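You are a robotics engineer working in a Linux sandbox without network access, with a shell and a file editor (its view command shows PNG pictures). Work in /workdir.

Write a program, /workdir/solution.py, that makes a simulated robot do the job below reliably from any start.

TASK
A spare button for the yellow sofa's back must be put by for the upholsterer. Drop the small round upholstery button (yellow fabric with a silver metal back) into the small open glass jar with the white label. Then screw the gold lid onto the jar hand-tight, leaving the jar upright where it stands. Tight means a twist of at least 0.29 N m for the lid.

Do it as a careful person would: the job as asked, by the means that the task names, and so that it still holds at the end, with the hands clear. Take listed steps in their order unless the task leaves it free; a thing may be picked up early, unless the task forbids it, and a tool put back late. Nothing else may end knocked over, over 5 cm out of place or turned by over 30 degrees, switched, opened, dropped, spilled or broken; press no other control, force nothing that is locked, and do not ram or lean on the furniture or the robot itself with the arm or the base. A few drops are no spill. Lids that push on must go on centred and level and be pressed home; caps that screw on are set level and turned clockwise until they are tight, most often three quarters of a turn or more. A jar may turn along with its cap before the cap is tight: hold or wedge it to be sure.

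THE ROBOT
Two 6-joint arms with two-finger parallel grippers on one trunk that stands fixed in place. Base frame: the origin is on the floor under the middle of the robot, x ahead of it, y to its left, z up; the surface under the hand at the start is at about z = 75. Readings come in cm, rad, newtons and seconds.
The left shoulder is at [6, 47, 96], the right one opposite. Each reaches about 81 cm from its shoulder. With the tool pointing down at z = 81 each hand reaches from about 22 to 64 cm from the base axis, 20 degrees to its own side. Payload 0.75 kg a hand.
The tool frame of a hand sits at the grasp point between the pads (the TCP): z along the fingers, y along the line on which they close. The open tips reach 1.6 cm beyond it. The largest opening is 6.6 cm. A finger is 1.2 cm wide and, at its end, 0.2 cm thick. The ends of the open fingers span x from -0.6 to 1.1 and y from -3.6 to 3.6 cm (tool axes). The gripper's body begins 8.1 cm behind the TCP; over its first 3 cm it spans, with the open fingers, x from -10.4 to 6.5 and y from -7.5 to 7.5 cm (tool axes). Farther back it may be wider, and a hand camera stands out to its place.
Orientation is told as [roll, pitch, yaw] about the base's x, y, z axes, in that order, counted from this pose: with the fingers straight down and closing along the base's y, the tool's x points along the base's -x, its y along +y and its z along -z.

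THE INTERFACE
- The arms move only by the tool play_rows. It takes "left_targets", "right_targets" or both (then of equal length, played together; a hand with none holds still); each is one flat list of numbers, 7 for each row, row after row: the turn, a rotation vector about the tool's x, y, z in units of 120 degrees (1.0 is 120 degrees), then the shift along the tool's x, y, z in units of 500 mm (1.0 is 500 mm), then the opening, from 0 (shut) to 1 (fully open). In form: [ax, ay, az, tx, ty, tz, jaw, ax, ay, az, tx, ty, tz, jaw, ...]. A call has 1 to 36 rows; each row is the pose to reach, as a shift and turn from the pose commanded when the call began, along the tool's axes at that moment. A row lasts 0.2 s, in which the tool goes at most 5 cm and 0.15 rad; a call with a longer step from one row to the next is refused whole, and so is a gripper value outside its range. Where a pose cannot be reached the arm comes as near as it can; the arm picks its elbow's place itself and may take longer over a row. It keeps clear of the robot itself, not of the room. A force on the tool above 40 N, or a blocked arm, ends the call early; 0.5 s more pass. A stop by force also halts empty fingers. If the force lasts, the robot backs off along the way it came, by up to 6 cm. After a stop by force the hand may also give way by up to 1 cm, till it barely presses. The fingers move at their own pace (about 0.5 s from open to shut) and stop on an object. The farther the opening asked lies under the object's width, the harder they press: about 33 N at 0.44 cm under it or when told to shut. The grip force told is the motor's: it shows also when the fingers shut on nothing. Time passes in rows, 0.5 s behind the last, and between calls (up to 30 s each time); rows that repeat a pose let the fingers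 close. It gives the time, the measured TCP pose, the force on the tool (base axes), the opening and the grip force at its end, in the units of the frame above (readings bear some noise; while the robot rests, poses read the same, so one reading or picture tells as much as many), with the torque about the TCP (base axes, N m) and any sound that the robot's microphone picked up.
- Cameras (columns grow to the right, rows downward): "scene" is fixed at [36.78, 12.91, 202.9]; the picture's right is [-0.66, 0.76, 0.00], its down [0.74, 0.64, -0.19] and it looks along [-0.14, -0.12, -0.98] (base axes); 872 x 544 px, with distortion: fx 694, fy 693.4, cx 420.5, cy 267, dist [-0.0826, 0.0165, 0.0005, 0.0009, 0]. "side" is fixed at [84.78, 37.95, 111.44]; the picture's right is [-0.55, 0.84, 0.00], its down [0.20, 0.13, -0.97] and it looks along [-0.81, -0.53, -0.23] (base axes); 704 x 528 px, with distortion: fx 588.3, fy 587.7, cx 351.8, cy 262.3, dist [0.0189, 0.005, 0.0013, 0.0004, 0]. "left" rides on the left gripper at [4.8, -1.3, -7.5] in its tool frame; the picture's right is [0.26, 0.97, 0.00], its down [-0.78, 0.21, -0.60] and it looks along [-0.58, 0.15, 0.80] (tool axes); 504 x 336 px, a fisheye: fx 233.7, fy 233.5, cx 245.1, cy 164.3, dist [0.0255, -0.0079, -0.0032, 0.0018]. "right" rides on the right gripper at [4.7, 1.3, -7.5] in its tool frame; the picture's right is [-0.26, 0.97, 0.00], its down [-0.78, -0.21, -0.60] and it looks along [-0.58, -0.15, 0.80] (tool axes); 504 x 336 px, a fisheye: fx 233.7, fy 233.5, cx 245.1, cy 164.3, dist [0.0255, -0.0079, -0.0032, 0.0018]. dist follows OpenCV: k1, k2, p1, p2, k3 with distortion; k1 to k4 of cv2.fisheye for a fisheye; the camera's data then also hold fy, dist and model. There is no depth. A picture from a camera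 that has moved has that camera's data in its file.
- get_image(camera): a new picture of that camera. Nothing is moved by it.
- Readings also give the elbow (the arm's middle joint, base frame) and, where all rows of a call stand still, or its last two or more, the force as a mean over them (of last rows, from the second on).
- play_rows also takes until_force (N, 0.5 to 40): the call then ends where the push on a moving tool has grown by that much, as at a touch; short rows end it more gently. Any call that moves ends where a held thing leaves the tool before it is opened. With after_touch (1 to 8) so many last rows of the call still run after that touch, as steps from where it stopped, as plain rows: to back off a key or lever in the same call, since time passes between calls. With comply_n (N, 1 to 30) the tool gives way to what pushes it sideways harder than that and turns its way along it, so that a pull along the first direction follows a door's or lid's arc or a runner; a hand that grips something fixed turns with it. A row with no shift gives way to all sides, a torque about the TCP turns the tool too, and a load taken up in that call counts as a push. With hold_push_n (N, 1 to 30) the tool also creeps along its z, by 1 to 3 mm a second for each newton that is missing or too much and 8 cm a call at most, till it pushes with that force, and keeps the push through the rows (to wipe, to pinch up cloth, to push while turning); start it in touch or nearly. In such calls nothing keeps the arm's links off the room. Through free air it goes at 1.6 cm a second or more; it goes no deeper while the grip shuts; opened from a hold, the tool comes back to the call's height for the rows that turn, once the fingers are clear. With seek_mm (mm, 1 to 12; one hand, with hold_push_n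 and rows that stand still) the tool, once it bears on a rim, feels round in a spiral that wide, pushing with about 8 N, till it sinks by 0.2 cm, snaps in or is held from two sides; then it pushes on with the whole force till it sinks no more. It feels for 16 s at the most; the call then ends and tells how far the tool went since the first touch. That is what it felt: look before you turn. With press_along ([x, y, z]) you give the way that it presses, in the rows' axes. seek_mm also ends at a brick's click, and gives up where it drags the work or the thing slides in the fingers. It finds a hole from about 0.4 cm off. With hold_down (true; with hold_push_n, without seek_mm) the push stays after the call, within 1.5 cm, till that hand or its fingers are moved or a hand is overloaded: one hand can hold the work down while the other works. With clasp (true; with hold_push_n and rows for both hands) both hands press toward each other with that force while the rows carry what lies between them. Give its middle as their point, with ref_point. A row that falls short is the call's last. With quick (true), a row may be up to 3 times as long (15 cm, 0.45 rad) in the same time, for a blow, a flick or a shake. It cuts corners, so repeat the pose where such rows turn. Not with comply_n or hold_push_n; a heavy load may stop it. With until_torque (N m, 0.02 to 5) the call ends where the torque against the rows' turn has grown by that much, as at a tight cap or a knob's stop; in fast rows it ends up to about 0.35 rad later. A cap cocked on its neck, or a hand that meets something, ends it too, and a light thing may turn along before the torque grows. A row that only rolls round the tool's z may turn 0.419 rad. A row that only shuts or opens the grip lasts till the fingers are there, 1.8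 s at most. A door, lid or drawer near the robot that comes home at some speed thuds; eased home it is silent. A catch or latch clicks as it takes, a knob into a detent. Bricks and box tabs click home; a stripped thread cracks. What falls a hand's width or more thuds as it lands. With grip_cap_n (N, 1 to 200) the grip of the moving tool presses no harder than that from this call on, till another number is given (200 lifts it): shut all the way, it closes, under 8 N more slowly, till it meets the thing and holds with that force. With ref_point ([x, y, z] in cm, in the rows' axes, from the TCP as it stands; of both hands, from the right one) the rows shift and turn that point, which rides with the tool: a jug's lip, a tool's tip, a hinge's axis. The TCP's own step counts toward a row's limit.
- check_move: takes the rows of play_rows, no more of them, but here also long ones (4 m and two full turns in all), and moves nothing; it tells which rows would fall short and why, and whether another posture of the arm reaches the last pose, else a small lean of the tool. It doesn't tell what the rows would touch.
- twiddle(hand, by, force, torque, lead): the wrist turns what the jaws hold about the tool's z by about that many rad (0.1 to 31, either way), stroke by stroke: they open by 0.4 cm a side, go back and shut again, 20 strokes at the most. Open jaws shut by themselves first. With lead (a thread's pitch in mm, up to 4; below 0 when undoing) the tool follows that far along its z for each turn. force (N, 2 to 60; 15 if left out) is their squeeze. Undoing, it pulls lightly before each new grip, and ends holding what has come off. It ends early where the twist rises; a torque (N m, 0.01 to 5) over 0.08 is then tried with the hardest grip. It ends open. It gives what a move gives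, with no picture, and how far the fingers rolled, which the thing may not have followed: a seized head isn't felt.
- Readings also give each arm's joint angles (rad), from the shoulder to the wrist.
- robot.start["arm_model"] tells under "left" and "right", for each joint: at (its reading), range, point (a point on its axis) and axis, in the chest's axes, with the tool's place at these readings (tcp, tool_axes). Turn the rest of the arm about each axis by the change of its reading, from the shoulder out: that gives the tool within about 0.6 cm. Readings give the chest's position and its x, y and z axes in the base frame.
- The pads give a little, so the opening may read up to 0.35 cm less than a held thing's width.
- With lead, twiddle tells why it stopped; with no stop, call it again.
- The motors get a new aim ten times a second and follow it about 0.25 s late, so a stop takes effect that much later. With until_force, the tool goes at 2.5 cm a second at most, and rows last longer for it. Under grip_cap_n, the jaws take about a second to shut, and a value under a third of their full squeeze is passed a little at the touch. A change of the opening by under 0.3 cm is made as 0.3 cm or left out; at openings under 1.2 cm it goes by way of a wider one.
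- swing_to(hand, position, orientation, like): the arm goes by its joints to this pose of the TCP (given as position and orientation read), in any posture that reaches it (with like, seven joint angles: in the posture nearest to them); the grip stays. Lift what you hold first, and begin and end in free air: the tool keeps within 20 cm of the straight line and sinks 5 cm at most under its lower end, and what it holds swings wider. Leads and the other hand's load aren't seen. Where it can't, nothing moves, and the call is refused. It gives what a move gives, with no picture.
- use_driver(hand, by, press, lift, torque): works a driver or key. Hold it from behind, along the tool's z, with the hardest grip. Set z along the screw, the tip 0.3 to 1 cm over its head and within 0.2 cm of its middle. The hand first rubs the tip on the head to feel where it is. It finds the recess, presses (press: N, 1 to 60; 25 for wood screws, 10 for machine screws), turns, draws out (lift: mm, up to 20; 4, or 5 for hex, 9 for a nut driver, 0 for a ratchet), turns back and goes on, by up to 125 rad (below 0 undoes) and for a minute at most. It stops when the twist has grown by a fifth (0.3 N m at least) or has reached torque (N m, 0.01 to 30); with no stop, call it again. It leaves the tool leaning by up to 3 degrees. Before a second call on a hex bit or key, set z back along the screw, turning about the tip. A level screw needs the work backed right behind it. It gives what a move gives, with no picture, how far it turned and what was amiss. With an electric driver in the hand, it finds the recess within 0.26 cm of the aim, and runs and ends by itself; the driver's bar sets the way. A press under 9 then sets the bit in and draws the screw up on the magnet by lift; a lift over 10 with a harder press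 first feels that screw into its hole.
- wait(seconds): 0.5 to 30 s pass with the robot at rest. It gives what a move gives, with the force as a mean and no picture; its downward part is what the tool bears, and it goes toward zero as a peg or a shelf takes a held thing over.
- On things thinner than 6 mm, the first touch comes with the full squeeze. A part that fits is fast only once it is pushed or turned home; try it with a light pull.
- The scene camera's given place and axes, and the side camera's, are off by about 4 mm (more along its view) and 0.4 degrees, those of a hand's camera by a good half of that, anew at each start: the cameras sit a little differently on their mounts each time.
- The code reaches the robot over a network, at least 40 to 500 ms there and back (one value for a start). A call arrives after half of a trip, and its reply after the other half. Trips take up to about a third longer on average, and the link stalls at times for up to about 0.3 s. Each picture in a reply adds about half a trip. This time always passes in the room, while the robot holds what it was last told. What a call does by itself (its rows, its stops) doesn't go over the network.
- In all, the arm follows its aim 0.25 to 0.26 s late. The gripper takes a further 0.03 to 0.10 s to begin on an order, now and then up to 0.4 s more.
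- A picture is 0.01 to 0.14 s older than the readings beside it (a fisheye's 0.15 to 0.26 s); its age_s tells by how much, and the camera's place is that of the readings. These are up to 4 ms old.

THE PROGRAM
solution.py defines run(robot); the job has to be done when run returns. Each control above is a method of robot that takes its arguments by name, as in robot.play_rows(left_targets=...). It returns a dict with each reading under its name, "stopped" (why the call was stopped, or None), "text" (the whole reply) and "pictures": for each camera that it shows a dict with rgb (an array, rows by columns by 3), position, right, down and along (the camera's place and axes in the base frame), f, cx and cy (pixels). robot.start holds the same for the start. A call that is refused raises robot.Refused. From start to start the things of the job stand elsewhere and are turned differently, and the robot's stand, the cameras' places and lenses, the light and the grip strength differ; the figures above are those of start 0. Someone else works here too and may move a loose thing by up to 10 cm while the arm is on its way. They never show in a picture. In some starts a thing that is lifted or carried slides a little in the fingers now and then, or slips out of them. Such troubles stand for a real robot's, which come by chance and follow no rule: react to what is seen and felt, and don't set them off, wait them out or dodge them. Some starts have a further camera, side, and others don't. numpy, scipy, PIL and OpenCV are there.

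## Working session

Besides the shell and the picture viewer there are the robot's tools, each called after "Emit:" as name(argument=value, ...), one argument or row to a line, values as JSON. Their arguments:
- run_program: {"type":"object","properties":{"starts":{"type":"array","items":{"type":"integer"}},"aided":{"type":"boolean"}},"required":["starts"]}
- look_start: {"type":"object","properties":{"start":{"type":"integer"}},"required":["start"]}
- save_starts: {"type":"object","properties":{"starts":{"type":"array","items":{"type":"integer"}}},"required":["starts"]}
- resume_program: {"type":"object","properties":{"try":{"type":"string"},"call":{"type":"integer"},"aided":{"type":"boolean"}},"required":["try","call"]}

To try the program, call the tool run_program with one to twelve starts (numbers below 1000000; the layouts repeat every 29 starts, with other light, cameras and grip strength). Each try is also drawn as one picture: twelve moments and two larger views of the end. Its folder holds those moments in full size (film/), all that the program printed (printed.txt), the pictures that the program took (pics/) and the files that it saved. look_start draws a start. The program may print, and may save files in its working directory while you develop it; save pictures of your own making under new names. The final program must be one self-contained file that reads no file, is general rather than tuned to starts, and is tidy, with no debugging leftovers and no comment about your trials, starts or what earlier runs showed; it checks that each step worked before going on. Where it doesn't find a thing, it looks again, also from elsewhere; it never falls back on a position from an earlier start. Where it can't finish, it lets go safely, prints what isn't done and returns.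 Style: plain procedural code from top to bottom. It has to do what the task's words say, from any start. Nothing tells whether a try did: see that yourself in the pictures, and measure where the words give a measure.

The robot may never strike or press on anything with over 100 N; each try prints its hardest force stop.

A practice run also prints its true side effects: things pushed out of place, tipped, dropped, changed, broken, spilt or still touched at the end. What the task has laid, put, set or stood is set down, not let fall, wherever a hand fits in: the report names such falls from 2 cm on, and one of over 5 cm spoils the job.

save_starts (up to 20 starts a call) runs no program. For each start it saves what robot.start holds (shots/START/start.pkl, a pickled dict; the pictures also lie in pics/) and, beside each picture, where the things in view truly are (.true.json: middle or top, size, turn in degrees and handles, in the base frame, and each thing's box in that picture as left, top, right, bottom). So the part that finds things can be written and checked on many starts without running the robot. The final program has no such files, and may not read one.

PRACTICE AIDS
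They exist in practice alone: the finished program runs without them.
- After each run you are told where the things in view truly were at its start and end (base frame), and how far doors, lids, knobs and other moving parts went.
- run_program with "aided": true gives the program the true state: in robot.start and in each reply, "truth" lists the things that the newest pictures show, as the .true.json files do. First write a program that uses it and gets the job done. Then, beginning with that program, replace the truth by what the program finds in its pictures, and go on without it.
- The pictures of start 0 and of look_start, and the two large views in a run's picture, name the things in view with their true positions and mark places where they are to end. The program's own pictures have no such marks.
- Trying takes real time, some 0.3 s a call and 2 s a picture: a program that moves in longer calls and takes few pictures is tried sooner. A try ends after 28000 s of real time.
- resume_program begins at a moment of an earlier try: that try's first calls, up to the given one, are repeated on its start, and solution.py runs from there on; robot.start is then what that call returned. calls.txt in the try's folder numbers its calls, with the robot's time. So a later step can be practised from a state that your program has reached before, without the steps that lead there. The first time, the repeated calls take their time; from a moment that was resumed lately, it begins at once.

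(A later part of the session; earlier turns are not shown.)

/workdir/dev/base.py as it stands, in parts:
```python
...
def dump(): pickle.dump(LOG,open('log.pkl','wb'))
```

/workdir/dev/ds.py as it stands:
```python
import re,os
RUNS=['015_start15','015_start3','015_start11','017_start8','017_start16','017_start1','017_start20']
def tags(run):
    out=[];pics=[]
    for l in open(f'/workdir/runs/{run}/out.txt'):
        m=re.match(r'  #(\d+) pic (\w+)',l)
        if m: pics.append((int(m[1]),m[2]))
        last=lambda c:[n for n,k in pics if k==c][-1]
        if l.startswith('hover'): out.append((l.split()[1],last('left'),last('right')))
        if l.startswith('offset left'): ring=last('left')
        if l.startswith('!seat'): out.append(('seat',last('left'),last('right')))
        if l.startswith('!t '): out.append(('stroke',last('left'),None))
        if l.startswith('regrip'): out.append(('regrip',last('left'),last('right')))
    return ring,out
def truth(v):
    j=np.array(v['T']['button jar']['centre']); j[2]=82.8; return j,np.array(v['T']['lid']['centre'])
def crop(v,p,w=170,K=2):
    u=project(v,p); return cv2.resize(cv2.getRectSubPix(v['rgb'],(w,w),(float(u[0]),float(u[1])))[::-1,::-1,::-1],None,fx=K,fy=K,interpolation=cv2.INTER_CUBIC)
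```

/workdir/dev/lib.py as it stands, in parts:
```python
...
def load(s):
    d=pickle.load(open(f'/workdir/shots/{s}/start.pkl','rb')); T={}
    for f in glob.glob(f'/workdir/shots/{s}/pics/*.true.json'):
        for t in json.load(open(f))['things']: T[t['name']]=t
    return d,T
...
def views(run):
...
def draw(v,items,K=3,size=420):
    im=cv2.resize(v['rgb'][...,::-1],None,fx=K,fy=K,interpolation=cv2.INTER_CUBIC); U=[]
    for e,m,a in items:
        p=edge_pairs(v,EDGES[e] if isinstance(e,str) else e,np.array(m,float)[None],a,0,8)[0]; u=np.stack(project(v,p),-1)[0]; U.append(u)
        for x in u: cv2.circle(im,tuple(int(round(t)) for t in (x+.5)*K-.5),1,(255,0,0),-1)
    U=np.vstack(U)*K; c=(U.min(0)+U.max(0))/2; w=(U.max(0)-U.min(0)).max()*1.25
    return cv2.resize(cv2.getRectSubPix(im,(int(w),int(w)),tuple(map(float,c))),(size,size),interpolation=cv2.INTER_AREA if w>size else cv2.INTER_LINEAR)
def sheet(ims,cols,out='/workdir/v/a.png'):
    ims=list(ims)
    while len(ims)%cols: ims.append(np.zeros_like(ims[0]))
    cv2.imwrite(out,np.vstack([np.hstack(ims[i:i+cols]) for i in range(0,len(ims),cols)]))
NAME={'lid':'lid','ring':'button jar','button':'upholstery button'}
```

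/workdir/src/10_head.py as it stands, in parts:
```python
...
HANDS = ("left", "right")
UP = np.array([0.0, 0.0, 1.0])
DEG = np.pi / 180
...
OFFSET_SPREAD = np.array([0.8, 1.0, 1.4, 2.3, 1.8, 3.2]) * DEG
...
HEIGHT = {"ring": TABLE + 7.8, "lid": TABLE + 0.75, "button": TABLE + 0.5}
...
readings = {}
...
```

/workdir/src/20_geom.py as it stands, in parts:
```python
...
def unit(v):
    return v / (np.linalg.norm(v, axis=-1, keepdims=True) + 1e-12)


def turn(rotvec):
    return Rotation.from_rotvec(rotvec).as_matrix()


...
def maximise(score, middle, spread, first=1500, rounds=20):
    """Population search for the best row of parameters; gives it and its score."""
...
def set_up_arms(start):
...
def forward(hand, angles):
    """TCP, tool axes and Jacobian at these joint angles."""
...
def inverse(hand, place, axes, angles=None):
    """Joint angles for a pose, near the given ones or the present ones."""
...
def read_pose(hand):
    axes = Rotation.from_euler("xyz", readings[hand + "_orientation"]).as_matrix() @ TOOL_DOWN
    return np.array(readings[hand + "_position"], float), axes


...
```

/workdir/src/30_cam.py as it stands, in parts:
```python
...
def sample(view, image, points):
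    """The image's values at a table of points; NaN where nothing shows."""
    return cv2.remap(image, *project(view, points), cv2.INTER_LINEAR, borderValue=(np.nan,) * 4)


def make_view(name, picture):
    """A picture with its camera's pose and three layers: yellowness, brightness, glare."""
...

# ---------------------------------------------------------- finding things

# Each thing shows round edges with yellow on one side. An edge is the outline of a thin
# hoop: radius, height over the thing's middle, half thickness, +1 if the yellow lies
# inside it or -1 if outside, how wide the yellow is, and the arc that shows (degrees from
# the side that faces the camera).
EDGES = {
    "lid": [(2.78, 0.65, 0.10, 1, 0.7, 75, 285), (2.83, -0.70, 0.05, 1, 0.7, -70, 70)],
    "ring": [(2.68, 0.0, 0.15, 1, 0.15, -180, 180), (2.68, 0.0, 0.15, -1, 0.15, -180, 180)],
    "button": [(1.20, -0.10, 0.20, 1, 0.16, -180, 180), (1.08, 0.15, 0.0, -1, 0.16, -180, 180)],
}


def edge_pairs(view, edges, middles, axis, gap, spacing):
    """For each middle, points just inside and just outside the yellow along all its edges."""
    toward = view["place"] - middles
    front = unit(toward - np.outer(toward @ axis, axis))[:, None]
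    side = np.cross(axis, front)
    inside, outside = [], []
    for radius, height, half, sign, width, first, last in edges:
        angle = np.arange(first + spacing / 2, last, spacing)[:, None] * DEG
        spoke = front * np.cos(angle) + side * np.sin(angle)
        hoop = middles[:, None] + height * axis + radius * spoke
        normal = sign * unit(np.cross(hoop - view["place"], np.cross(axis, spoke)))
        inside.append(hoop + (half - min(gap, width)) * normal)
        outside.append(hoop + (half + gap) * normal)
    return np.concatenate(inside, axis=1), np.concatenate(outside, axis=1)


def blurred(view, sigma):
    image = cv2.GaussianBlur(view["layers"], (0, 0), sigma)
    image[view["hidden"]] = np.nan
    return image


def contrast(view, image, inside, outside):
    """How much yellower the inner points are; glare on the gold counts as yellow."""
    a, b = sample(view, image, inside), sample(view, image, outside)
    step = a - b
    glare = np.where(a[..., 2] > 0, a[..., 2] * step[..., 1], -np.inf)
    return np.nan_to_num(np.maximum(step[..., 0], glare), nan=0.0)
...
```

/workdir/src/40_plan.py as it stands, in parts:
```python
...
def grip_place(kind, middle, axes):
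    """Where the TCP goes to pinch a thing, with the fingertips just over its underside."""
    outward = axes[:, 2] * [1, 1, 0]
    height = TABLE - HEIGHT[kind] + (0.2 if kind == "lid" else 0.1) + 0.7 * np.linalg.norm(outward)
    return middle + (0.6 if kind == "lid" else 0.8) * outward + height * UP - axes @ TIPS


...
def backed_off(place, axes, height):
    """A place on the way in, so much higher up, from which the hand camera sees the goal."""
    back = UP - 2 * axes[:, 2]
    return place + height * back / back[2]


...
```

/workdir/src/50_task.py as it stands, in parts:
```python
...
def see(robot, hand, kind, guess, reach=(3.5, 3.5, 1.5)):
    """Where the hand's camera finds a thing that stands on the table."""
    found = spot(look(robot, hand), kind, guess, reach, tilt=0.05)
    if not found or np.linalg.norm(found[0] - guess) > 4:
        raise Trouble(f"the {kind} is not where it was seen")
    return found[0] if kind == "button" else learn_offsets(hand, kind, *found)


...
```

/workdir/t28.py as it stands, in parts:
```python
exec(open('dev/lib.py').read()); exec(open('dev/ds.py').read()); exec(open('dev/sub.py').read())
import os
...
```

View /workdir/v/a.png

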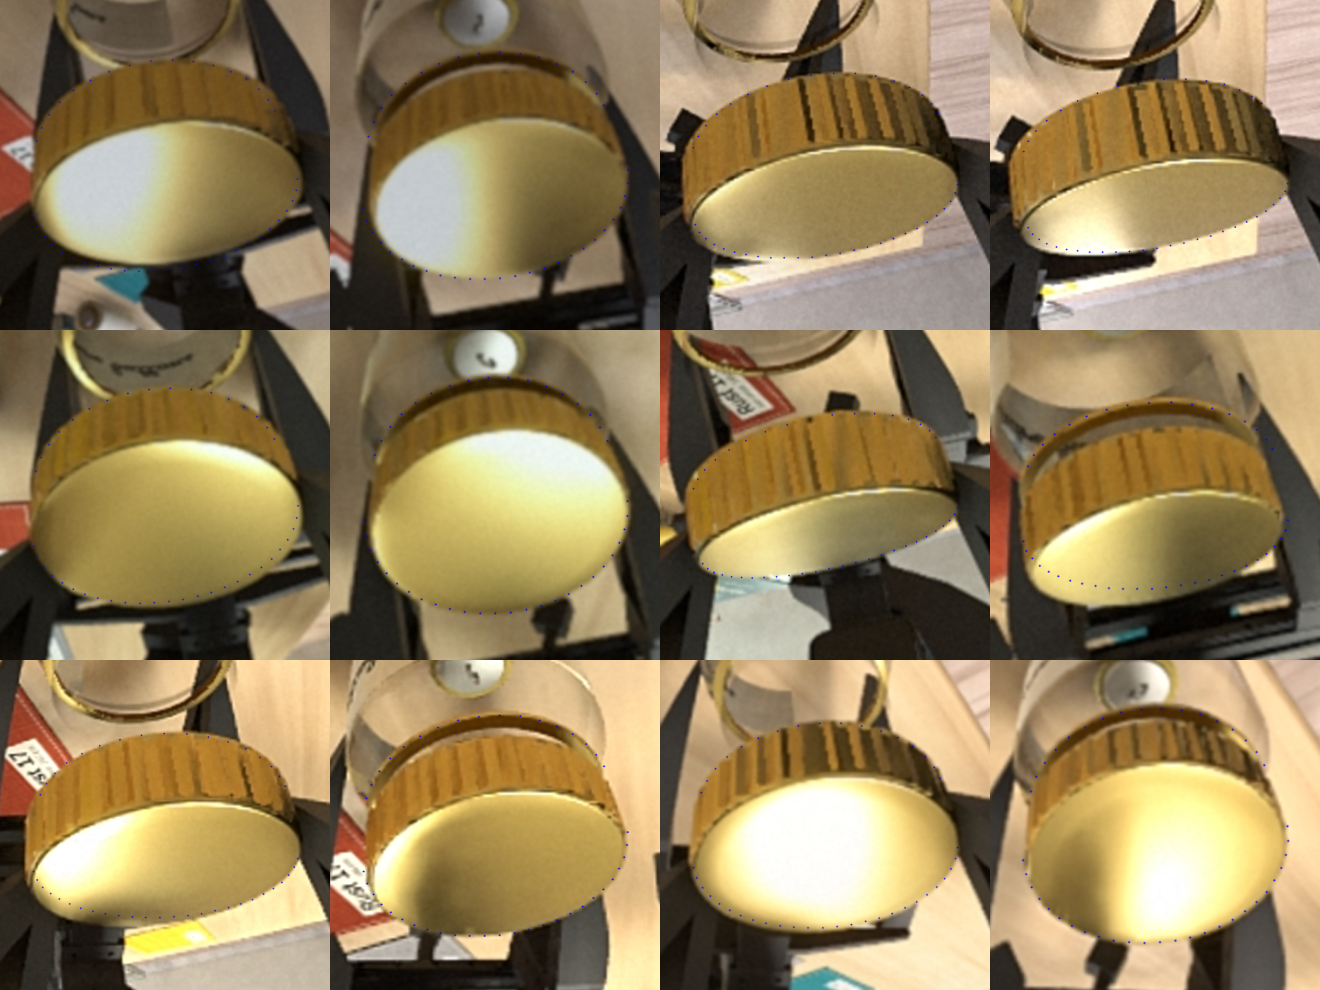

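```bash
cd /workdir && cp -r src src_v2 && python3 - <<'E'
s=open('src/30_cam.py').read()
i=s.index('# ---------------------------------------------------------- finding things')
s=s[:i]+'''# ---------------------------------------------------------- finding things

# Each thing shows round edges with yellow on one side. An edge is the outline of a thin
# hoop: radius, height over the thing's middle, half width, +1 if the yellow lies inside
# it or -1 if outside, how wide the yellow is, and the arc that shows (degrees from the
# side that faces the camera).
EDGES = {
    "button": [(1.20, -0.10, 0.20, 1, 0.16, -180, 180), (1.08, 0.15, 0.0, -1, 0.16, -180, 180)],
    "ring": [(2.68, 0.0, 0.165, 1, 0.15, -180, 180), (2.68, 0.0, 0.165, -1, 0.15, -180, 180)],
    "lid": [(2.78, 0.65, 0.10, 1, 0.7, 75, 285), (2.83, -0.70, 0.05, 1, 0.7, -70, 70)],
    "lid from above": [(2.70, 0.68, 0.10, 1, 0.7, 80, 280), (2.75, 0.73, 0.0, -1, 0.7, -80, 80),
                       (2.86, -0.75, 0.0, 1, 0.7, -60, 60)],
    "lid from below": [(2.855, -0.75, 0.0, 1, 0.7, 75, 285), (2.66, -0.75, 0.0, 1, 0.7, -110, 110),
                       (2.82, 0.70, 0.05, 1, 0.7, -55, 55)],
}


def edge_points(view, kind, middles, axis, spacing):
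    """For each middle, points along the edges and their normals away from the yellow; also its widths."""
    toward = view["place"] - middles
    front = unit(toward - np.outer(toward @ axis, axis))[:, None]
    side = np.cross(axis, front)
    points, normals, widths = [], [], []
    for radius, height, half, sign, width, first, last in EDGES[kind]:
        angle = np.arange(first + spacing / 2, last, spacing)[:, None] * DEG
        spoke = front * np.cos(angle) + side * np.sin(angle)
        hoop = middles[:, None] + height * axis + radius * spoke
        normal = sign * np.sign(toward[0] @ axis) * unit(np.cross(hoop - view["place"], np.cross(axis, spoke)))
        points.append(hoop + half * np.sqrt(1 - 0.55 * (normal @ axis)**2)[..., None] * normal)
        normals.append(normal)
        widths.append(np.full_like(angle, width))
    return np.concatenate(points, axis=1), np.concatenate(normals, axis=1), np.vstack(widths)


def blurred(view, sigma):
    image = cv2.GaussianBlur(view["layers"], (0, 0), sigma)
    image[view["hidden"]] = np.nan
    return image


def contrast(view, image, inside, outside):
    """How much yellower and how much brighter the inner points are; glare on the gold counts as yellow."""
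    a, b = sample(view, image, inside), sample(view, image, outside)
    step = a - b
    glare = np.where(a[..., 2] > 0, a[..., 2] * step[..., 1], -np.inf)
    return np.nan_to_num(np.maximum(step[..., 0], glare)), np.nan_to_num(step[..., 1])


def search(view, kind, around, reach):
    """The best place of an upright thing within `reach` along x, y and z, and a score of up to 1."""
    grid = np.meshgrid(*(np.arange(-r, r + 0.1, 0.25) for r in reach))
    middles = around + np.stack(grid, axis=-1).reshape(-1, 3)
    image = blurred(view, max(0.5, 0.08 * view["f"] / np.linalg.norm(around - view["place"])))
    gap = 0.6 if kind == "lid" else 0.35
    for spacing, keep in ((45, 400), (10, 1)):
        scores = []
        for part in np.array_split(middles, len(middles) // 10000 + 1):
            points, normals, widths = edge_points(view, kind, part, UP, spacing)
            steps = contrast(view, image, points - np.minimum(gap, widths) * normals, points + gap * normals)[0]
            if kind in ("ring", "button"):
                steps = 2 * np.minimum(*np.split(steps, 2, axis=1))
            scores.append(np.clip(steps / 0.25, -0.3, 1).mean(axis=1))
        scores = np.concatenate(scores)
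        middles = middles[np.argsort(-scores)[:keep]]
    return middles[0], scores.max()


def fit(view, kind, middle, axis=UP, tilt=0.0):
    """A thing's middle from a near guess, and its axis to within about `tilt`; also the share of edges seen."""
    for gap, share in ((0.2, 1.0), (0.1, 0.3), (0.06, 0.1)):
        distance = np.linalg.norm(middle - view["place"])
        gap = max(gap, 1.2 * distance / view["f"])
        image = blurred(view, 0.6 * gap * view["f"] / distance)
        points, normals, widths = edge_points(view, kind, middle[None], axis, 4)
        pairs = [points[0] - middle + out * normals[0] for out in (-np.minimum(gap, widths), gap)]
        along = unit(middle - view["place"])
        across = unit(np.cross(along, axis))
        shifts = np.array([across, np.cross(along, across), along * 0.3 * distance / EDGES[kind][0][0]]) * 0.3 * share
        tilts = np.array([across, np.cross(axis, across)]) * tilt * share**0.5

        def steps(rows):
            rot = np.swapaxes(turn(rows[:, 3:] @ tilts), 1, 2)
            yellow, light = contrast(view, image, *[p @ rot + (middle + rows[:, :3] @ shifts)[:, None] for p in pairs])
            return np.maximum(yellow, -0.05) + LIGHT * np.tanh(np.abs(light) / 0.5)

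        def score(rows):
            return np.tanh(steps(rows) / 0.4).mean(axis=1) - 0.001 * (rows**2).sum(axis=1)

        best = maximise(score, np.zeros(5), 1.0, 400, 12)[0]
        seen = (steps(best[None]) > 0.07).mean()
        middle, axis = middle + best[:3] @ shifts, turn(best[3:] @ tilts) @ axis
    return middle, axis, seen
LIGHT = 0.15


def sharpen(view, kind, middle, axis):
    """Pull a fitted thing onto the steepest changes of colour; also gives the share of edges that agree."""
    rgb = cv2.GaussianBlur(view["rgb"].astype(np.float32), (0, 0), 0.5)
    across = np.linspace(-0.3, 0.3, 41)
    for window in np.geomspace(0.14, 0.05, 20):
        points, normals = (table[0] for table in edge_points(view, kind, middle[None], axis, 4)[:2])
        inner, outer = (sample(view, rgb, points[:, None] + (across + out)[:, None] * normals[:, None])
                        for out in (-0.04, 0.04))
        change = np.nan_to_num(np.linalg.norm(outer - inner, axis=-1)) + 0.01
        pull = change**4 * np.exp(-0.5 * (across / window)**2)
        pull /= pull.sum(axis=1, keepdims=True)
        miss = pull @ across
        trust = np.tanh((pull * change).sum(axis=1) / 25)**2 / (1 + (2 * miss / window)**2)
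        slopes = np.c_[normals, np.cross(points - middle, normals)]
        step = np.linalg.solve(slopes.T * trust @ slopes + 0.01 * np.eye(6), slopes.T * trust @ miss)
        middle, axis = middle + step[:3], turn(step[3:] - (step[3:] @ axis) * axis) @ axis
    sharpen.last = miss, trust, points  #dev
    return middle, axis, trust.mean()
'''
open('src/30_cam.py','w').write(s)
s=open('dev/lib.py').read()
s=s.replace("p=edge_pairs(v,EDGES[e] if isinstance(e,str) else e,np.array(m,float)[None],a,0,8)[0]","p=edge_points(v,e,np.array(m,float)[None],a,8)[0]")
open('dev/lib.py','w').write(s)
E
cat > t29.py <<'E'
exec(open('dev/lib.py').read()); exec(open('dev/ds.py').read())
D=pickle.load(open('v/hold.pkl','rb')); ims=[]; R=[]; K='lid from above'; rng=np.random.default_rng(0)
for run,_,rest in D:
    print(run)
    for k,(t,_,v) in enumerate([r for r in rest if r[0] in('4.0','seat','regrip')][:5]):
        at,ax=v['tcp']; off=grip_place('lid',np.zeros(3),ax); j,L=truth(v); v['hidden'][:]=False
        g=at-(backed_off(off,ax,2.5) if t=='regrip' else off)
        out=unit(ax[:,2]*[1,1,0]); B=np.array([out,np.cross(UP,out),UP])
        m0,a,seen=fit(v,K,g+rng.normal(size=3)*.2,UP,0.02); m,a,w=sharpen(v,K,m0,a); R.append(sharpen.last)
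        print('  ',t,B@(m0-m),B@(m-g),'vs truth',B@(m-L),(B@a)[:2]/DEG,'%.2f %.2f'%(seen,w))
off=np.array([r[0] for r in R]); W=np.array([r[1] for r in R]); o=(off*W).sum(0)/W.sum(0); print((o.reshape(-1,5).mean(1)*100).round(1))
E
python3 t29.py
```

```text
015_start15
   4.0 [ 0.06 -0.04  0.02] [-0.26 -0.16  0.22] vs truth [-1.04 -0.55  0.13] [-0.63  0.08] 1.00 0.73
   seat [ 0.14 -0.08 -0.02] [-0.32 -0.16  0.25] vs truth [-1.09 -0.51  0.08] [-0.28  0.65] 0.95 0.70
   regrip [-0.39  0.05  0.22] [-0.27  0.1   0.39] vs truth [-1.31 -0.47  0.24] [0.84 0.56] 0.88 0.67
   regrip [-0.35  0.05  0.2 ] [-0.31 -0.07  0.39] vs truth [-1.23 -0.52  0.13] [0.59 0.65] 0.92 0.68
   regrip [-0.24  0.06  0.1 ] [-0.21  0.08  0.37] vs truth [-1.23 -0.47  0.16] [0.16 0.63] 0.96 0.66
015_start3
   4.0 [ 0.06 -0.02 -0.03] [-0.27  0.04  0.21] vs truth [0.58 1.26 0.09] [-1.59  0.47] 0.98 0.72
   seat [ 0.13 -0.04 -0.03] [-0.29  0.01  0.21] vs truth [0.52 1.23 0.06] [2.68 0.72] 0.97 0.72
   4.0 [ 0.21 -0.01 -0.1 ] [-0.29  0.01  0.2 ] vs truth [0.55 1.25 0.14] [3.86 0.67] 0.97 0.73
   seat [ 0.16 -0.05 -0.03] [-0.3   0.02  0.23] vs truth [0.53 1.21 0.07] [3.26 0.06] 0.95 0.68
   regrip [-0.56 -0.08  0.19] [-0.13  0.39  0.67] vs truth [0.21 1.39 0.3 ] [0.26 1.05] 0.78 0.64
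015_start11
   4.0 [ 0.05 -0.01  0.03] [0.1  0.24 0.12] vs truth [ 0.54 -0.33 -0.01] [ 0.4  -0.35] 0.96 0.73
   seat [-0.41  0.02  0.22] [0.05 0.23 0.15] vs truth [ 0.5  -0.37  0.12] [0.86 0.67] 0.88 0.69
   regrip [-0.28  0.04  0.23] [-0.14  0.24  0.  ] vs truth [ 0.41 -0.47  0.18] [0.59 1.82] 1.00 0.70
   regrip [-0.24  0.03  0.21] [-0.22  0.23  0.08] vs truth [ 0.43 -0.46  0.09] [0.87 2.03] 0.98 0.70
   regrip [-0.15  0.02  0.14] [-0.26  0.14  0.03] vs truth [ 0.36 -0.44  0.18] [1.33 1.73] 1.00 0.68
017_start8
   4.0 [ 0.09 -0.05  0.02] [-0.18  0.16  0.3 ] vs truth [-0.88 -0.86  0.14] [-0.92  0.76] 0.97 0.66
   seat [ 0.25 -0.03  0.02] [-0.2   0.16  0.27] vs truth [-0.95 -0.91  0.12] [-1.11  1.1 ] 0.88 0.68
   regrip [ 0.4  -0.11 -0.11] [-0.2   0.24  0.63] vs truth [-1.17 -0.9   0.25] [-0.17  0.84] 0.97 0.62
   regrip [ 0.6  -0.18 -0.2 ] [-0.63  0.23  0.46] vs truth [-1.26 -0.83  0.26] [0.46 0.93] 0.93 0.58
   regrip [-0.35  0.    0.06] [-0.42  0.11  0.69] vs truth [-1.3  -0.86  0.31] [0.33 0.63] 0.91 0.58
017_start16
   4.0 [ 0.07 -0.02 -0.04] [-0.12 -0.2   0.19] vs truth [0.34 0.38 0.11] [-1.01  0.12] 0.97 0.68
   seat [ 0.37 -0.02 -0.14] [-0.36 -0.19  0.28] vs truth [0.13 0.4  0.18] [-0.04  0.66] 0.95 0.61
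   regrip [-0.33  0.02  0.1 ] [-0.28  0.04  0.55] vs truth [-0.05  0.42  0.19] [1.   0.47] 0.87 0.67
   regrip [-0.28  0.03  0.07] [-0.2  -0.11  0.26] vs truth [-0.01  0.42  0.2 ] [0.79 0.7 ] 0.93 0.70
   regrip [-0.33  0.01  0.13] [-0.09 -0.26  0.05] vs truth [0.12 0.48 0.16] [0.28 0.61] 0.94 0.71
017_start1
   4.0 [ 0.15 -0.02 -0.03] [-0.25 -0.06  0.32] vs truth [ 0.16 -1.24  0.02] [ 0.92 -0.3 ] 0.97 0.60
   seat [-0.34  0.01  0.15] [-0.3  -0.06  0.38] vs truth [ 0.05 -1.2   0.06] [ 0.18 -0.09] 0.85 0.68
   regrip [-0.04  0.03 -0.03] [-0.69 -0.13  0.09] vs truth [-0.14 -1.27  0.22] [ 1.45 -0.91] 0.94 0.49
   regrip [ 0.14  0.01 -0.18] [-0.7  -0.05  0.15] vs truth [-0.15 -1.2   0.23] [ 2.15 -1.4 ] 0.92 0.47
   regrip [ 0.12  0.01 -0.15] [-0.69 -0.09 -0.07] vs truth [-0.18 -1.2   0.23] [ 1.55 -1.01] 0.94 0.47
017_start20
   4.0 [ 0.15  0.01 -0.07] [-0.06 -0.07  0.18] vs truth [ 0.09 -0.22 -0.01] [-0.94  1.04] 1.00 0.79
   seat [ 0.23 -0.03 -0.14] [-0.09 -0.06  0.18] vs truth [ 0.11 -0.25 -0.03] [-0.1   0.71] 0.96 0.71
   regrip [-0.42  0.04  0.23] [-0.18  0.15  0.07] vs truth [-0.08 -0.16  0.17] [0.77 0.66] 0.94 0.63
   regrip [-0.36  0.07  0.18] [-0.26  0.17 -0.01] vs truth [-0.05 -0.18  0.09] [0.68 0.56] 0.96 0.65
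   regrip [-0.34  0.04  0.17] [-0.11  0.29  0.06] vs truth [-0.01 -0.21  0.08] [0.27 0.57] 0.97 0.63
[-0.4 -0.2 -0.2  0.  -0.3  0.   0.3  0.  -0.  -0.7 -0.9 -0.1 -0.3 -0.6  0.6  0.3 -0.2 -1.3 -0.6 -1.  -0.1  0.  -0.8 -0.1]
```

```bash
cd /workdir && python3 - <<'E'
s=open('src/30_cam.py').read()
s=s.replace('''[(2.70, 0.68, 0.10, 1, 0.7, 80, 280), (2.75, 0.73, 0.0, -1, 0.7, -80, 80),
                       (2.86, -0.75, 0.0, 1, 0.7, -60, 60)]''','''[(2.74, 0.69, 0.10, 1, 0.7, 80, 280), (2.79, 0.74, 0.0, -1, 0.7, -80, 80),
                       (2.89, -0.76, 0.0, 1, 0.7, -60, 60)]''')
open('src/30_cam.py','w').write(s)
E
cat > t30.py <<'E'
exec(open('dev/lib.py').read()); exec(open('dev/ds.py').read())
S=[]
for run in RUNS+['017_start6','014_start0','014_start2']:
    V=views(run); n=0
    for l in open(f'runs/{run}/out.txt'):
        m=re.match(r'  #(\d+) pic',l)
        if m: n=int(m[1])
        m=re.match(r'spot (\w+) \[(.*?)\] d \[(.*?)\]',l)
        if m:
            mid,d=(np.array(x.split(),float) for x in m.groups()[1:]); v=V[n]
            for k in('layers',): v.pop(k,None)
            S.append((run,n,m[1],mid-d,mid,v))
pickle.dump(S,open('v/see.pkl','wb')); print(len(S))
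E
python3 t30.py
cat >> dev/ds.py <<'E'
def relayer(v):
    v['layers']=make_view('scene',v)['layers']; return v
E
cat > t31.py <<'E'
exec(open('dev/lib.py').read()); exec(open('dev/ds.py').read())
S=pickle.load(open('v/see.pkl','rb')); O=[]
for run,n,kind,g,old,v in S:
    relayer(v)
    if len(sys.argv)>1: v['hidden'][:]=False
    m,sc=search(v,kind,g,(3.5,3.5,1.5)); m,a,seen=fit(v,kind,m,UP,0.05); w=0
    if kind=='lid': m,a,seen=fit(v,'lid from above',m,a,0.03)
    if kind!='button': m,a,w=sharpen(v,'lid from above' if kind=='lid' else kind,m,a)
    O.append((m,a,sc,seen,w)); v.pop('layers')
pickle.dump(O,open('v/see_out%d.pkl'%len(sys.argv),'wb'))
E
(time python3 t31.py) 2>&1 | grep real & python3 t31.py nohide; wait
cat > t32.py <<'E'
exec(open('dev/lib.py').read()); exec(open('dev/ds.py').read())
S=pickle.load(open('v/see.pkl','rb')); O=[pickle.load(open('v/see_out%d.pkl'%k,'rb')) for k in(1,2)]
for i,(run,n,kind,g,old,v) in enumerate(S):
    a,b=O[0][i],O[1][i]
    if np.linalg.norm(a[0]-b[0])>0.15 or np.linalg.norm(a[0]-old)>0.7 or (kind!='button' and min(a[4],b[4])<0.5) or min(a[3],b[3])<.7: print(i,run,n,v['name'][0],kind,a[0]-old,'%.2f %.2f %.2f'%a[2:],b[0]-old,'%.2f %.2f %.2f'%b[2:])
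E
python3 t32.py
```

```text
197
real	0m53.914s
0 015_start15 6 l ring [ 0.04 -0.01 -0.03] 1.00 1.00 0.38 [ 0.04 -0.01 -0.03] 1.00 1.00 0.38
4 015_start15 26 l ring [-0.09  0.26  0.64] 0.62 0.73 0.21 [-0.09  0.26  0.64] 0.70 0.76 0.21
5 015_start15 28 l ring [-0.03  0.04 -0.09] 0.79 0.83 0.34 [-0.03  0.04 -0.09] 0.82 0.84 0.34
6 015_start15 30 l ring [0.02 0.01 0.13] 0.73 0.79 0.31 [0.02 0.01 0.13] 0.78 0.81 0.31
7 015_start15 32 l ring [ 0.04 -0.02 -0.09] 0.89 0.89 0.34 [ 0.04 -0.02 -0.09] 0.89 0.89 0.34
9 015_start15 47 l ring [-0.    0.12  0.08] 0.70 0.86 0.50 [-0.    0.12  0.08] 0.70 0.86 0.50
12 015_start15 54 r ring [-0.13 -0.03  0.19] 0.86 0.91 0.47 [-0.13 -0.03  0.19] 1.00 0.99 0.47
15 015_start15 63 r lid [-0.11 -0.02  0.1 ] 1.00 0.90 0.43 [-0.11 -0.02  0.1 ] 1.00 0.92 0.43
16 015_start15 65 r lid [-0.16  0.    0.06] 1.00 0.87 0.47 [-0.16  0.    0.06] 1.00 0.92 0.47
25 015_start3 24 l ring [ 0.08 -0.02  0.29] 0.69 0.76 0.37 [ 0.08 -0.03  0.29] 0.72 0.77 0.37
26 015_start3 26 l ring [ 0.04 -0.08 -0.05] 0.72 0.77 0.48 [ 0.04 -0.08 -0.05] 0.77 0.80 0.48
40 015_start11 6 r ring [ 0.01  0.05 -0.07] 0.88 0.98 0.47 [ 0.01  0.05 -0.07] 0.88 0.98 0.47
44 015_start11 26 r ring [0.04 0.12 0.11] 0.53 0.71 0.37 [0.04 0.12 0.11] 0.54 0.71 0.37
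45 015_start11 28 r ring [-0.03 -0.01  0.06] 0.71 0.76 0.44 [-0.03 -0.01  0.05] 0.71 0.76 0.44
47 015_start11 43 l ring [-0.22  0.69 -0.12] 0.78 0.99 0.75 [-0.22  0.69 -0.12] 0.78 0.99 0.75
50 015_start11 50 r ring [ 0.05 -0.02  0.22] 0.85 0.98 0.46 [ 0.05 -0.02  0.22] 0.93 0.99 0.46
51 015_start11 52 r ring [-0.01 -0.03  0.31] 0.77 0.97 0.46 [-0.01 -0.03  0.31] 0.85 0.97 0.46
53 015_start11 58 r lid [-0.09  0.03  0.04] 0.77 0.57 0.30 [-0.09  0.03  0.04] 0.77 0.56 0.30
54 015_start11 60 r lid [-0.04  0.03  0.05] 1.00 0.92 0.34 [-0.04  0.03  0.05] 1.00 0.92 0.34
55 015_start11 62 r lid [-0.07  0.02  0.07] 1.00 0.91 0.37 [-0.07  0.02  0.07] 1.00 0.90 0.37
56 015_start11 68 r lid [-0.06  0.03  0.07] 0.96 0.95 0.48 [-0.06  0.03  0.07] 1.00 0.96 0.48
60 017_start8 6 l ring [-0.16  0.1   0.16] 0.99 0.97 0.37 [-0.16  0.1   0.16] 0.99 0.97 0.37
61 017_start8 10 l button [-0.61 -0.18 -0.45] 0.11 0.16 0.00 [-0.61 -0.18 -0.45] 0.11 0.16 0.00
62 017_start8 17 l ring [-0.24  0.16  0.24] 0.98 0.98 0.39 [-0.24  0.16  0.24] 0.98 0.98 0.39
66 017_start8 36 l ring [-0.06  0.06  0.05] 0.73 0.85 0.24 [-0.06  0.06  0.05] 0.73 0.85 0.24
67 017_start8 38 l ring [-0.05  0.04  0.06] 0.90 0.92 0.37 [-0.05  0.04  0.06] 0.90 0.92 0.37
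71 017_start8 57 r ring [-0.03 -0.02  0.02] 0.62 0.79 0.43 [-0.03 -0.02  0.02] 0.73 0.94 0.44
72 017_start8 59 r ring [-0.1  -0.02  0.07] 0.55 0.77 0.44 [-0.1  -0.02  0.07] 0.73 0.89 0.44
74 017_start8 66 r lid [ 0.07  0.03 -0.03] 1.00 0.96 0.46 [ 0.07  0.03 -0.03] 1.00 0.96 0.46
75 017_start8 68 r lid [ 0.06  0.02 -0.05] 1.00 0.94 0.45 [ 0.06  0.02 -0.05] 1.00 0.94 0.45
76 017_start8 70 r lid [-0.08  0.01  0.03] 0.99 0.95 0.49 [-0.08  0.01  0.03] 0.99 0.95 0.49
77 017_start8 77 r lid [-0.1  -0.05 -0.94] 0.87 0.82 0.27 [-0.1  -0.05 -0.94] 0.88 0.81 0.27
81 017_start16 6 l ring [-0.03  0.02  0.09] 0.99 0.99 0.38 [-0.03  0.02  0.09] 0.99 0.99 0.38
82 017_start16 8 l ring [-0.01  0.03  0.11] 1.00 1.00 0.39 [-0.01  0.03  0.11] 1.00 1.00 0.39
84 017_start16 18 l ring [-0.01  0.01  0.03] 1.00 1.00 0.33 [-0.01  0.01  0.03] 1.00 1.00 0.33
85 017_start16 20 l ring [ 0.01  0.04 -0.06] 1.00 1.00 0.30 [ 0.01  0.04 -0.06] 1.00 1.00 0.30
90 017_start16 39 l ring [ 0.06 -0.02 -0.14] 0.66 0.74 0.26 [ 0.06 -0.02 -0.14] 0.69 0.77 0.26
91 017_start16 41 l ring [-0.02  0.05  0.08] 0.76 0.84 0.32 [-0.02  0.05  0.08] 0.81 0.84 0.32
97 017_start16 66 r ring [0.03 0.01 0.  ] 0.76 0.92 0.47 [0.03 0.01 0.  ] 0.86 0.99 0.47
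108 017_start1 6 l ring [-0.02  0.03 -0.  ] 1.00 1.00 0.31 [-0.02  0.03 -0.  ] 1.00 1.00 0.31
112 017_start1 25 l ring [ 0.03 -0.04 -0.17] 0.71 0.83 0.27 [ 0.03 -0.04 -0.17] 0.75 0.83 0.27
113 017_start1 27 l ring [-0.01  0.04  0.1 ] 0.75 0.76 0.29 [-0.    0.02  0.06] 0.79 0.80 0.30
114 017_start1 39 l ring [0.16 0.22 0.17] 0.58 0.82 0.43 [0.16 0.23 0.17] 1.00 1.00 0.43
117 017_start1 46 r ring [-0.02 -0.02 -0.01] 0.86 0.92 0.43 [-0.02 -0.02 -0.01] 1.00 1.00 0.43
118 017_start1 49 r ring [-0.03 -0.01 -0.  ] 0.87 0.92 0.45 [-0.03 -0.01 -0.  ] 0.99 1.00 0.45
120 017_start1 55 r lid [-0.   -0.   -0.01] 1.00 0.93 0.46 [-0.   -0.   -0.01] 1.00 0.93 0.46
121 017_start1 57 r lid [-0.04  0.01  0.04] 1.00 0.93 0.44 [-0.04  0.01  0.04] 1.00 0.93 0.44
122 017_start1 59 r lid [-0.1  -0.02  0.07] 1.00 0.93 0.49 [-0.1  -0.02  0.07] 1.00 0.93 0.49
123 017_start1 66 r lid [-0.01 -0.01  0.03] 0.94 0.97 0.49 [-0.01 -0.01  0.03] 1.00 0.98 0.49
127 017_start20 6 l ring [-0.1   0.15  0.1 ] 0.93 0.98 0.37 [-0.1   0.15  0.1 ] 0.93 0.98 0.37
128 017_start20 8 l ring [ 0.04 -0.08 -0.1 ] 0.97 0.99 0.36 [ 0.04 -0.08 -0.1 ] 0.97 0.99 0.36
132 017_start20 27 l ring [-0.04  0.04  0.05] 0.76 0.89 0.28 [-0.04  0.04  0.05] 0.76 0.89 0.28
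133 017_start20 29 l ring [-0.02  0.01  0.01] 0.89 1.00 0.43 [-0.02  0.01  0.01] 0.89 1.00 0.43
141 017_start20 61 r lid [-0.01 -0.01 -0.01] 1.00 0.93 0.41 [-0.01 -0.01 -0.01] 1.00 0.93 0.41
142 017_start20 63 r lid [-0.09  0.    0.06] 1.00 0.92 0.42 [-0.09  0.    0.06] 1.00 0.92 0.42
151 017_start6 25 l ring [0.04 0.14 0.49] 0.73 0.77 0.42 [0.04 0.14 0.49] 0.73 0.77 0.42
152 017_start6 27 l ring [-0.01  0.01 -0.03] 0.76 0.78 0.43 [-0.01  0.01 -0.03] 0.76 0.78 0.43
153 017_start6 39 l ring [0.39 0.59 0.67] 0.50 0.67 0.64 [0.39 0.59 0.67] 1.00 1.00 0.64
154 017_start6 41 l ring [-0.43 -0.42  0.1 ] 0.45 0.56 0.35 [0.67 0.79 1.06] 1.00 0.99 0.62
155 017_start6 44 l ring [0.02 0.16 0.59] 0.47 0.57 0.32 [1.29 1.62 1.76] 0.99 0.98 0.62
156 017_start6 46 l ring [0.84 0.98 0.97] 0.48 0.56 0.63 [0.84 0.98 0.97] 0.98 1.00 0.63
163 014_start0 24 l ring [ 0.01 -0.01 -0.05] 0.97 1.00 0.43 [ 0.01 -0.01 -0.05] 0.97 1.00 0.43
165 014_start0 30 l ring [-0.    0.1   0.05] 0.61 0.67 0.48 [-0.    0.1   0.05] 0.61 0.67 0.48
171 014_start0 49 r ring [ 0.05 -0.06  0.28] 0.75 1.00 0.45 [ 0.05 -0.06  0.28] 0.75 1.00 0.45
172 014_start0 52 r ring [ 0.01 -0.1   0.22] 0.86 1.00 0.44 [ 0.01 -0.1   0.22] 0.86 1.00 0.44
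181 014_start2 18 l ring [-0.02 -0.01 -0.11] 0.57 0.69 0.47 [-0.02 -0.01 -0.11] 0.57 0.69 0.47
186 014_start2 33 l ring [-0.54 -0.08  0.26] 0.47 0.59 0.37 [-0.54 -0.08  0.26] 0.47 0.59 0.37
190 014_start2 46 r ring [-0.01 -0.02  0.03] 0.63 0.77 0.45 [-0.01 -0.02  0.03] 0.63 0.77 0.45
191 014_start2 49 r ring [0.01 0.02 0.03] 0.69 0.81 0.40 [0.01 0.02 0.03] 0.69 0.81 0.40
192 014_start2 52 r ring [ 0.01 -0.03  0.16] 0.74 0.94 0.44 [ 0.01 -0.03  0.16] 0.74 0.94 0.44
196 014_start2 64 r ring [-0.09 -0.47  0.2 ] 0.59 0.63 0.43 [-0.09 -0.47  0.2 ] 0.59 0.63 0.43
```

```bash
cd /workdir && cat > t33.py <<'E'
exec(open('dev/lib.py').read()); exec(open('dev/ds.py').read())
S=pickle.load(open('v/see.pkl','rb')); O=pickle.load(open('v/see_out2.pkl','rb'))
sheet([draw(S[i][5],[(S[i][2].replace('lid','lid from above'),O[i][0],O[i][1])],size=330) for i in map(int,sys.argv[1:])],4)
E
python3 t33.py 4 5 66 90 151 186 77 53 0 85 47 60
cat > t34.py <<'E'
exec(open('dev/lib.py').read()); exec(open('dev/ds.py').read())
import io,contextlib
S=pickle.load(open('v/see.pkl','rb')); O=pickle.load(open('v/see_out2.pkl','rb')); R=[]
for run in RUNS:
    set_up_arms(pickle.load(open(f'runs/{run}/log.pkl','rb'))[0][2])
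    for h in HANDS:
        sg=[];info=[]
        for (r,n,kind,g,old,v),o in zip(S,O):
            if r==run and v['name']==h and kind!='button' and v['rd'][h+'_grip_width']>6:
                readings.update(v['rd']); tcp,tool=v['tcp']; sg.append((kind,inverse(h,*read_pose(h)),(o[0]-tcp)@tool,o[1]@tool)); info.append((v,o))
        def placed(offset):
            rows=[]
            for kind,angles,middle,axis in sg:
                tcp,tool,_=forward(h,angles+offset); rows.append([*(tcp+tool@middle-HEIGHT[kind]*UP),*(tool@axis)[:2]])
            return np.array(rows)
        tr=np.array([v['T'][NAME[s[0]]]['centre'][:2] for s,(v,o) in zip(sg,info)])
        def misfit(x):
            rows=placed(x[:6]); return np.r_[(rows[:,:2]-tr-x[6:]*50).ravel()/.15,rows[:,2]/.2,rows[:,3:].ravel()/(1.3*DEG),x[:6]/OFFSET_SPREAD,x[6:]*50/.3]
        x=least_squares(misfit,np.zeros(8),loss='soft_l1',x_scale=DEG).x; rows=placed(x[:6]); rows[:,:2]-=tr+x[6:]*50
        print(run,h,x[:6]/DEG,x[6:]*50,'was',info[-1][0]['ar'][h]['offset']/DEG)
        for s,(v,o),r in zip(sg,info,rows):
            ray=unit(o[0]-v['place']); out=unit(ray*[1,1,0]); side=np.cross(UP,out)
            R.append((s[0]=='lid',np.arcsin(-ray[2])/DEG,np.linalg.norm(o[0]-v['place']),r[:3]@ray,r[:3]@side,r[:3]@np.cross(ray,side),r[3:]@out[:2]/DEG,r[3:]@side[:2]/DEG))
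R=np.array(R)
for name,s in(('lid',R[:,0]==1),('ring hi',(R[:,0]==0)&(R[:,1]>35)),('ring mid',(R[:,0]==0)&(R[:,1]<35)&(R[:,1]>0)),('ring low',(R[:,0]==0)&(R[:,1]<0))):
    print(name,s.sum(),np.median(R[s,1:],0),1.48*np.median(abs(R[s,1:]-np.median(R[s,1:],0)),0))
E
python3 t34.py
```

```text
015_start15 left [-0.33 -0.15 -0.19  1.27 -0.23 -3.55] [-0.02 -0.04] was [-0.1   0.09 -0.57  1.64 -0.69 -3.28]
015_start15 right [ 0.59  0.53 -0.74 -3.27  3.17  0.14] [-0.35 -0.51] was [-0.    0.25 -0.41 -4.19  2.99  1.43]
015_start3 left [ 0.13 -0.07 -0.22 -0.53  1.3   0.55] [-0.05  0.1 ] was [-0.04  0.22 -0.38  0.2   0.99  0.49]
015_start3 right [-1.33 -0.22 -0.59  3.27  2.03  0.34] [-0.08 -0.22] was [-0.   -0.16 -0.81  3.09  2.35 -0.84]
015_start11 left [ 0.13  0.08  0.33 -0.93  0.8  -0.52] [-0.05  0.12] was [ 0.03  0.12  0.17 -1.    0.39 -0.35]
015_start11 right [-0.49 -0.13  0.28  1.55 -0.92  0.78] [0.04 0.11] was [-0.02  0.12 -0.26  1.44 -1.61  0.36]
017_start8 left [-0.24  0.45 -1.17  0.87  0.96  2.4 ] [ 0.16 -0.2 ] was [ 0.01  0.04 -0.38  1.17  0.27  2.36]
017_start8 right [ 0.6  -0.26  0.48 -3.13  0.04  0.49] [ 0.02 -0.78] was [-0.    0.52 -0.76 -3.09  0.41 -0.42]
017_start16 left [ 0.04 -0.16  0.3  -0.21 -0.32 -3.69] [-0.2   0.25] was [-0.07  0.14 -0.03  0.51 -0.77 -3.61]
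017_start16 right [-0.33 -0.08 -0.08  1.02  0.97  1.81] [-0.16 -0.05] was [-0.    0.13 -0.59  1.16  1.32  2.2 ]
017_start1 left [ 0.07 -0.1   0.21  0.39 -1.29  0.79] [0.01 0.01] was [-0.01 -0.02  0.18  0.65 -1.46  0.64]
017_start1 right [ 0.64 -0.31  0.71 -0.93 -2.43 -2.95] [ 0.26 -0.18] was [ 0.    0.7  -0.96 -1.69 -1.35 -2.38]
017_start20 left [-1.64 -0.12  0.26  3.14  1.36  0.41] [-0.08 -0.04] was [-0.02 -0.01  0.13  3.24  1.33  0.43]
017_start20 right [-0.01  0.01  0.09 -0.38 -0.06  1.34] [ 0.02 -0.  ] was [-0.    0.38 -0.6  -0.82  0.25  1.53]
lid 24 [39.59 12.69  0.05  0.02 -0.03 -0.21  0.44] [10.03  4.2   0.1   0.03  0.05  0.77  0.41]
ring hi 24 [45.84 16.33 -0.09 -0.05  0.01  1.82 -0.12] [8.48 0.58 0.08 0.05 0.06 1.22 0.75]
ring mid 18 [29.19 16.3  -0.1   0.01 -0.03  1.04 -0.12] [4.94 0.74 0.11 0.03 0.06 0.21 0.5 ]
ring low 41 [-15.07  13.47   0.01   0.01  -0.03  -0.49  -0.06] [2.24 2.59 0.06 0.01 0.03 0.21 0.19]
```

View /workdir/v/a.png

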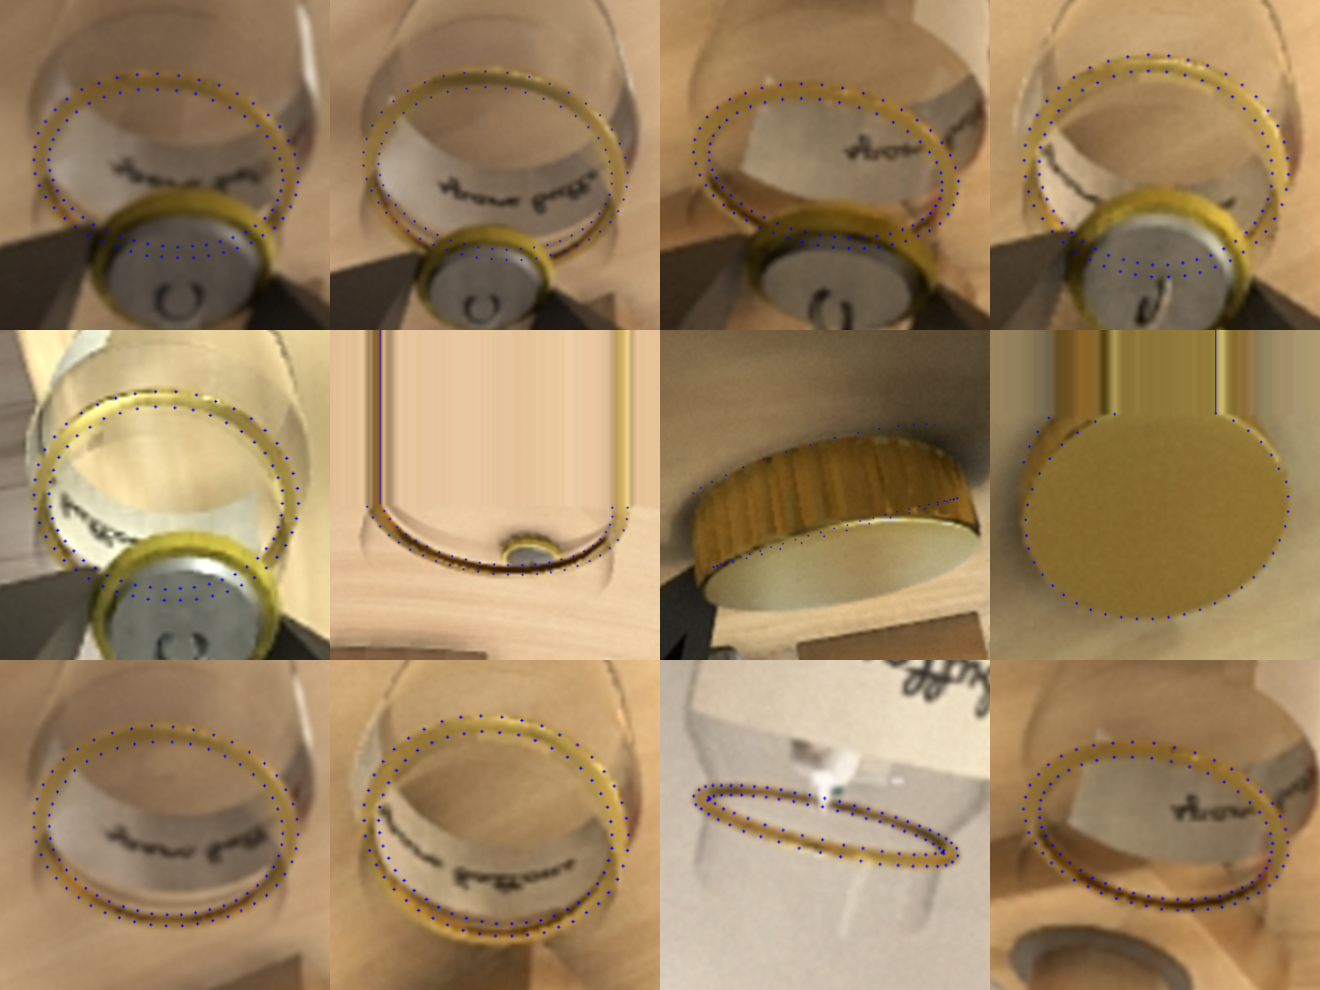

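```bash
cd /workdir && cat > t35.py <<'E'
exec(open('dev/lib.py').read()); exec(open('dev/ds.py').read())
ims=[[],[],[]]
for run in RUNS+['017_start6']:
    V=views(run); ns=sorted(V); inj=[n for n in ns if np.linalg.norm(np.subtract(V[n]['T']['upholstery button']['centre'],V[n]['T']['button jar']['centre']))<4.5]
    for k,n in enumerate(inj[:3]):
        v=V[n]; v['hidden'][:]=False; j,_=truth(v); b=np.array(v['T']['upholstery button']['centre'])
        r,s=search(v,'ring',j,(2,2,0)); m,sc=search(v,'button',r-6.8*UP,(2.0,2.0,0.3)); m2,a,seen=fit(v,'button',m,UP,0.05)
        print(run,n,v['name'],'%.2f'%s,m-r-b+j,'%.2f %.2f'%(sc,seen),v['T']['upholstery button']['tilt'],(b-j)[:2])
        w=int(9*v['f']/np.linalg.norm(m-v['place'])); ims[k].append(cv2.resize(crop(v,m,w,1),(180,180),interpolation=cv2.INTER_CUBIC))
    v=V[ns[0]]; j,_=truth(v); r,s=search(v,'ring',j,(2,2,0)); print('   empty',v['name'],'%.2f'%search(v,'button',r-6.8*UP,(2.0,2.0,0.3))[1])
sheet(sum(ims,[]),8)
E
python3 t35.py
```

```text
015_start15 38 left 0.99 [ 0.95 -2.3   0.  ] 0.30 0.42 0 [-0.2  0.3]
015_start15 41 scene 0.87 [-0.3  0.2  0. ] 0.83 0.90 0 [-0.2  0.3]
015_start15 44 left 0.32 [ 2.2  -0.55  0.  ] 0.12 0.27 0 [-0.2  0.3]
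   empty scene 0.29
015_start3 32 left 1.00 [ 0.45 -0.4  -0.25] 0.31 0.71 0 [-0.2  0.4]
015_start3 35 scene 0.90 [ 0.2  0.1 -0.5] 0.81 0.93 0 [-0.2  0.4]
015_start3 38 left 0.60 [-0.3  -1.15 -0.5 ] 0.65 0.76 0 [-0.2  0.4]
   empty scene 0.29
015_start11 35 right 0.74 [0.25 0.05 0.  ] 0.47 0.82 0 [-0.5 -0.3]
015_start11 38 scene 0.89 [0.   0.05 0.  ] 0.80 0.92 0 [-0.5 -0.3]
015_start11 41 left 0.46 [ 1.25  0.55 -0.25] 0.01 0.35 0 [-0.5 -0.3]
   empty scene 0.28
017_start8 44 left 1.00 [ 0.4  -0.15 -0.25] 0.30 0.39 0 [-0.4  0.4]
017_start8 47 scene 0.50 [-0.1  -0.15 -0.5 ] 0.74 0.94 0 [-0.4  0.4]
017_start8 50 left 0.98 [-0.1  -1.15 -0.5 ] -0.00 0.27 0 [-0.4  0.4]
   empty scene 0.29
017_start16 48 left 0.96 [-0.05 -0.05  0.  ] 0.80 0.91 0 [-0.2  0.3]
017_start16 51 scene 0.92 [-0.05  0.2  -0.25] 0.80 0.92 0 [-0.2  0.3]
017_start16 54 left 0.39 [ 0.45 -0.8  -0.5 ] 0.22 0.28 0 [-0.2  0.3]
   empty scene 0.28
017_start1 33 left 0.96 [ 0.1 -0.2  0. ] 0.82 0.87 0 [-0.1  0.2]
017_start1 36 scene 0.74 [-0.15  0.05 -0.25] 0.79 0.85 0 [-0.1  0.2]
017_start1 39 left 0.27 [ 0.1  -0.95 -0.25] 0.31 0.38 0 [-0.1  0.2]
   empty scene 0.37
017_start20 37 left 1.00 [ 0.4  -0.35 -0.25] 0.29 0.41 0 [-0.4  0.6]
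017_start20 40 scene 0.88 [-0.1   0.15 -0.25] 1.00 1.00 0 [-0.4  0.6]
017_start20 43 left 0.42 [-1.1  -2.6  -0.25] 0.11 0.37 0 [-0.4  0.6]
   empty scene 0.34
017_start6 33 left 0.98 [ 0.15 -0.5   0.  ] 0.95 0.93 0 [0.1 0.5]
017_start6 36 scene 0.79 [-0.1  0.  -0.5] 0.61 0.79 0 [0.1 0.5]
017_start6 39 left 0.23 [-0.1 -1.   0. ] 0.35 0.34 0 [0.1 0.5]
   empty scene 0.26
```

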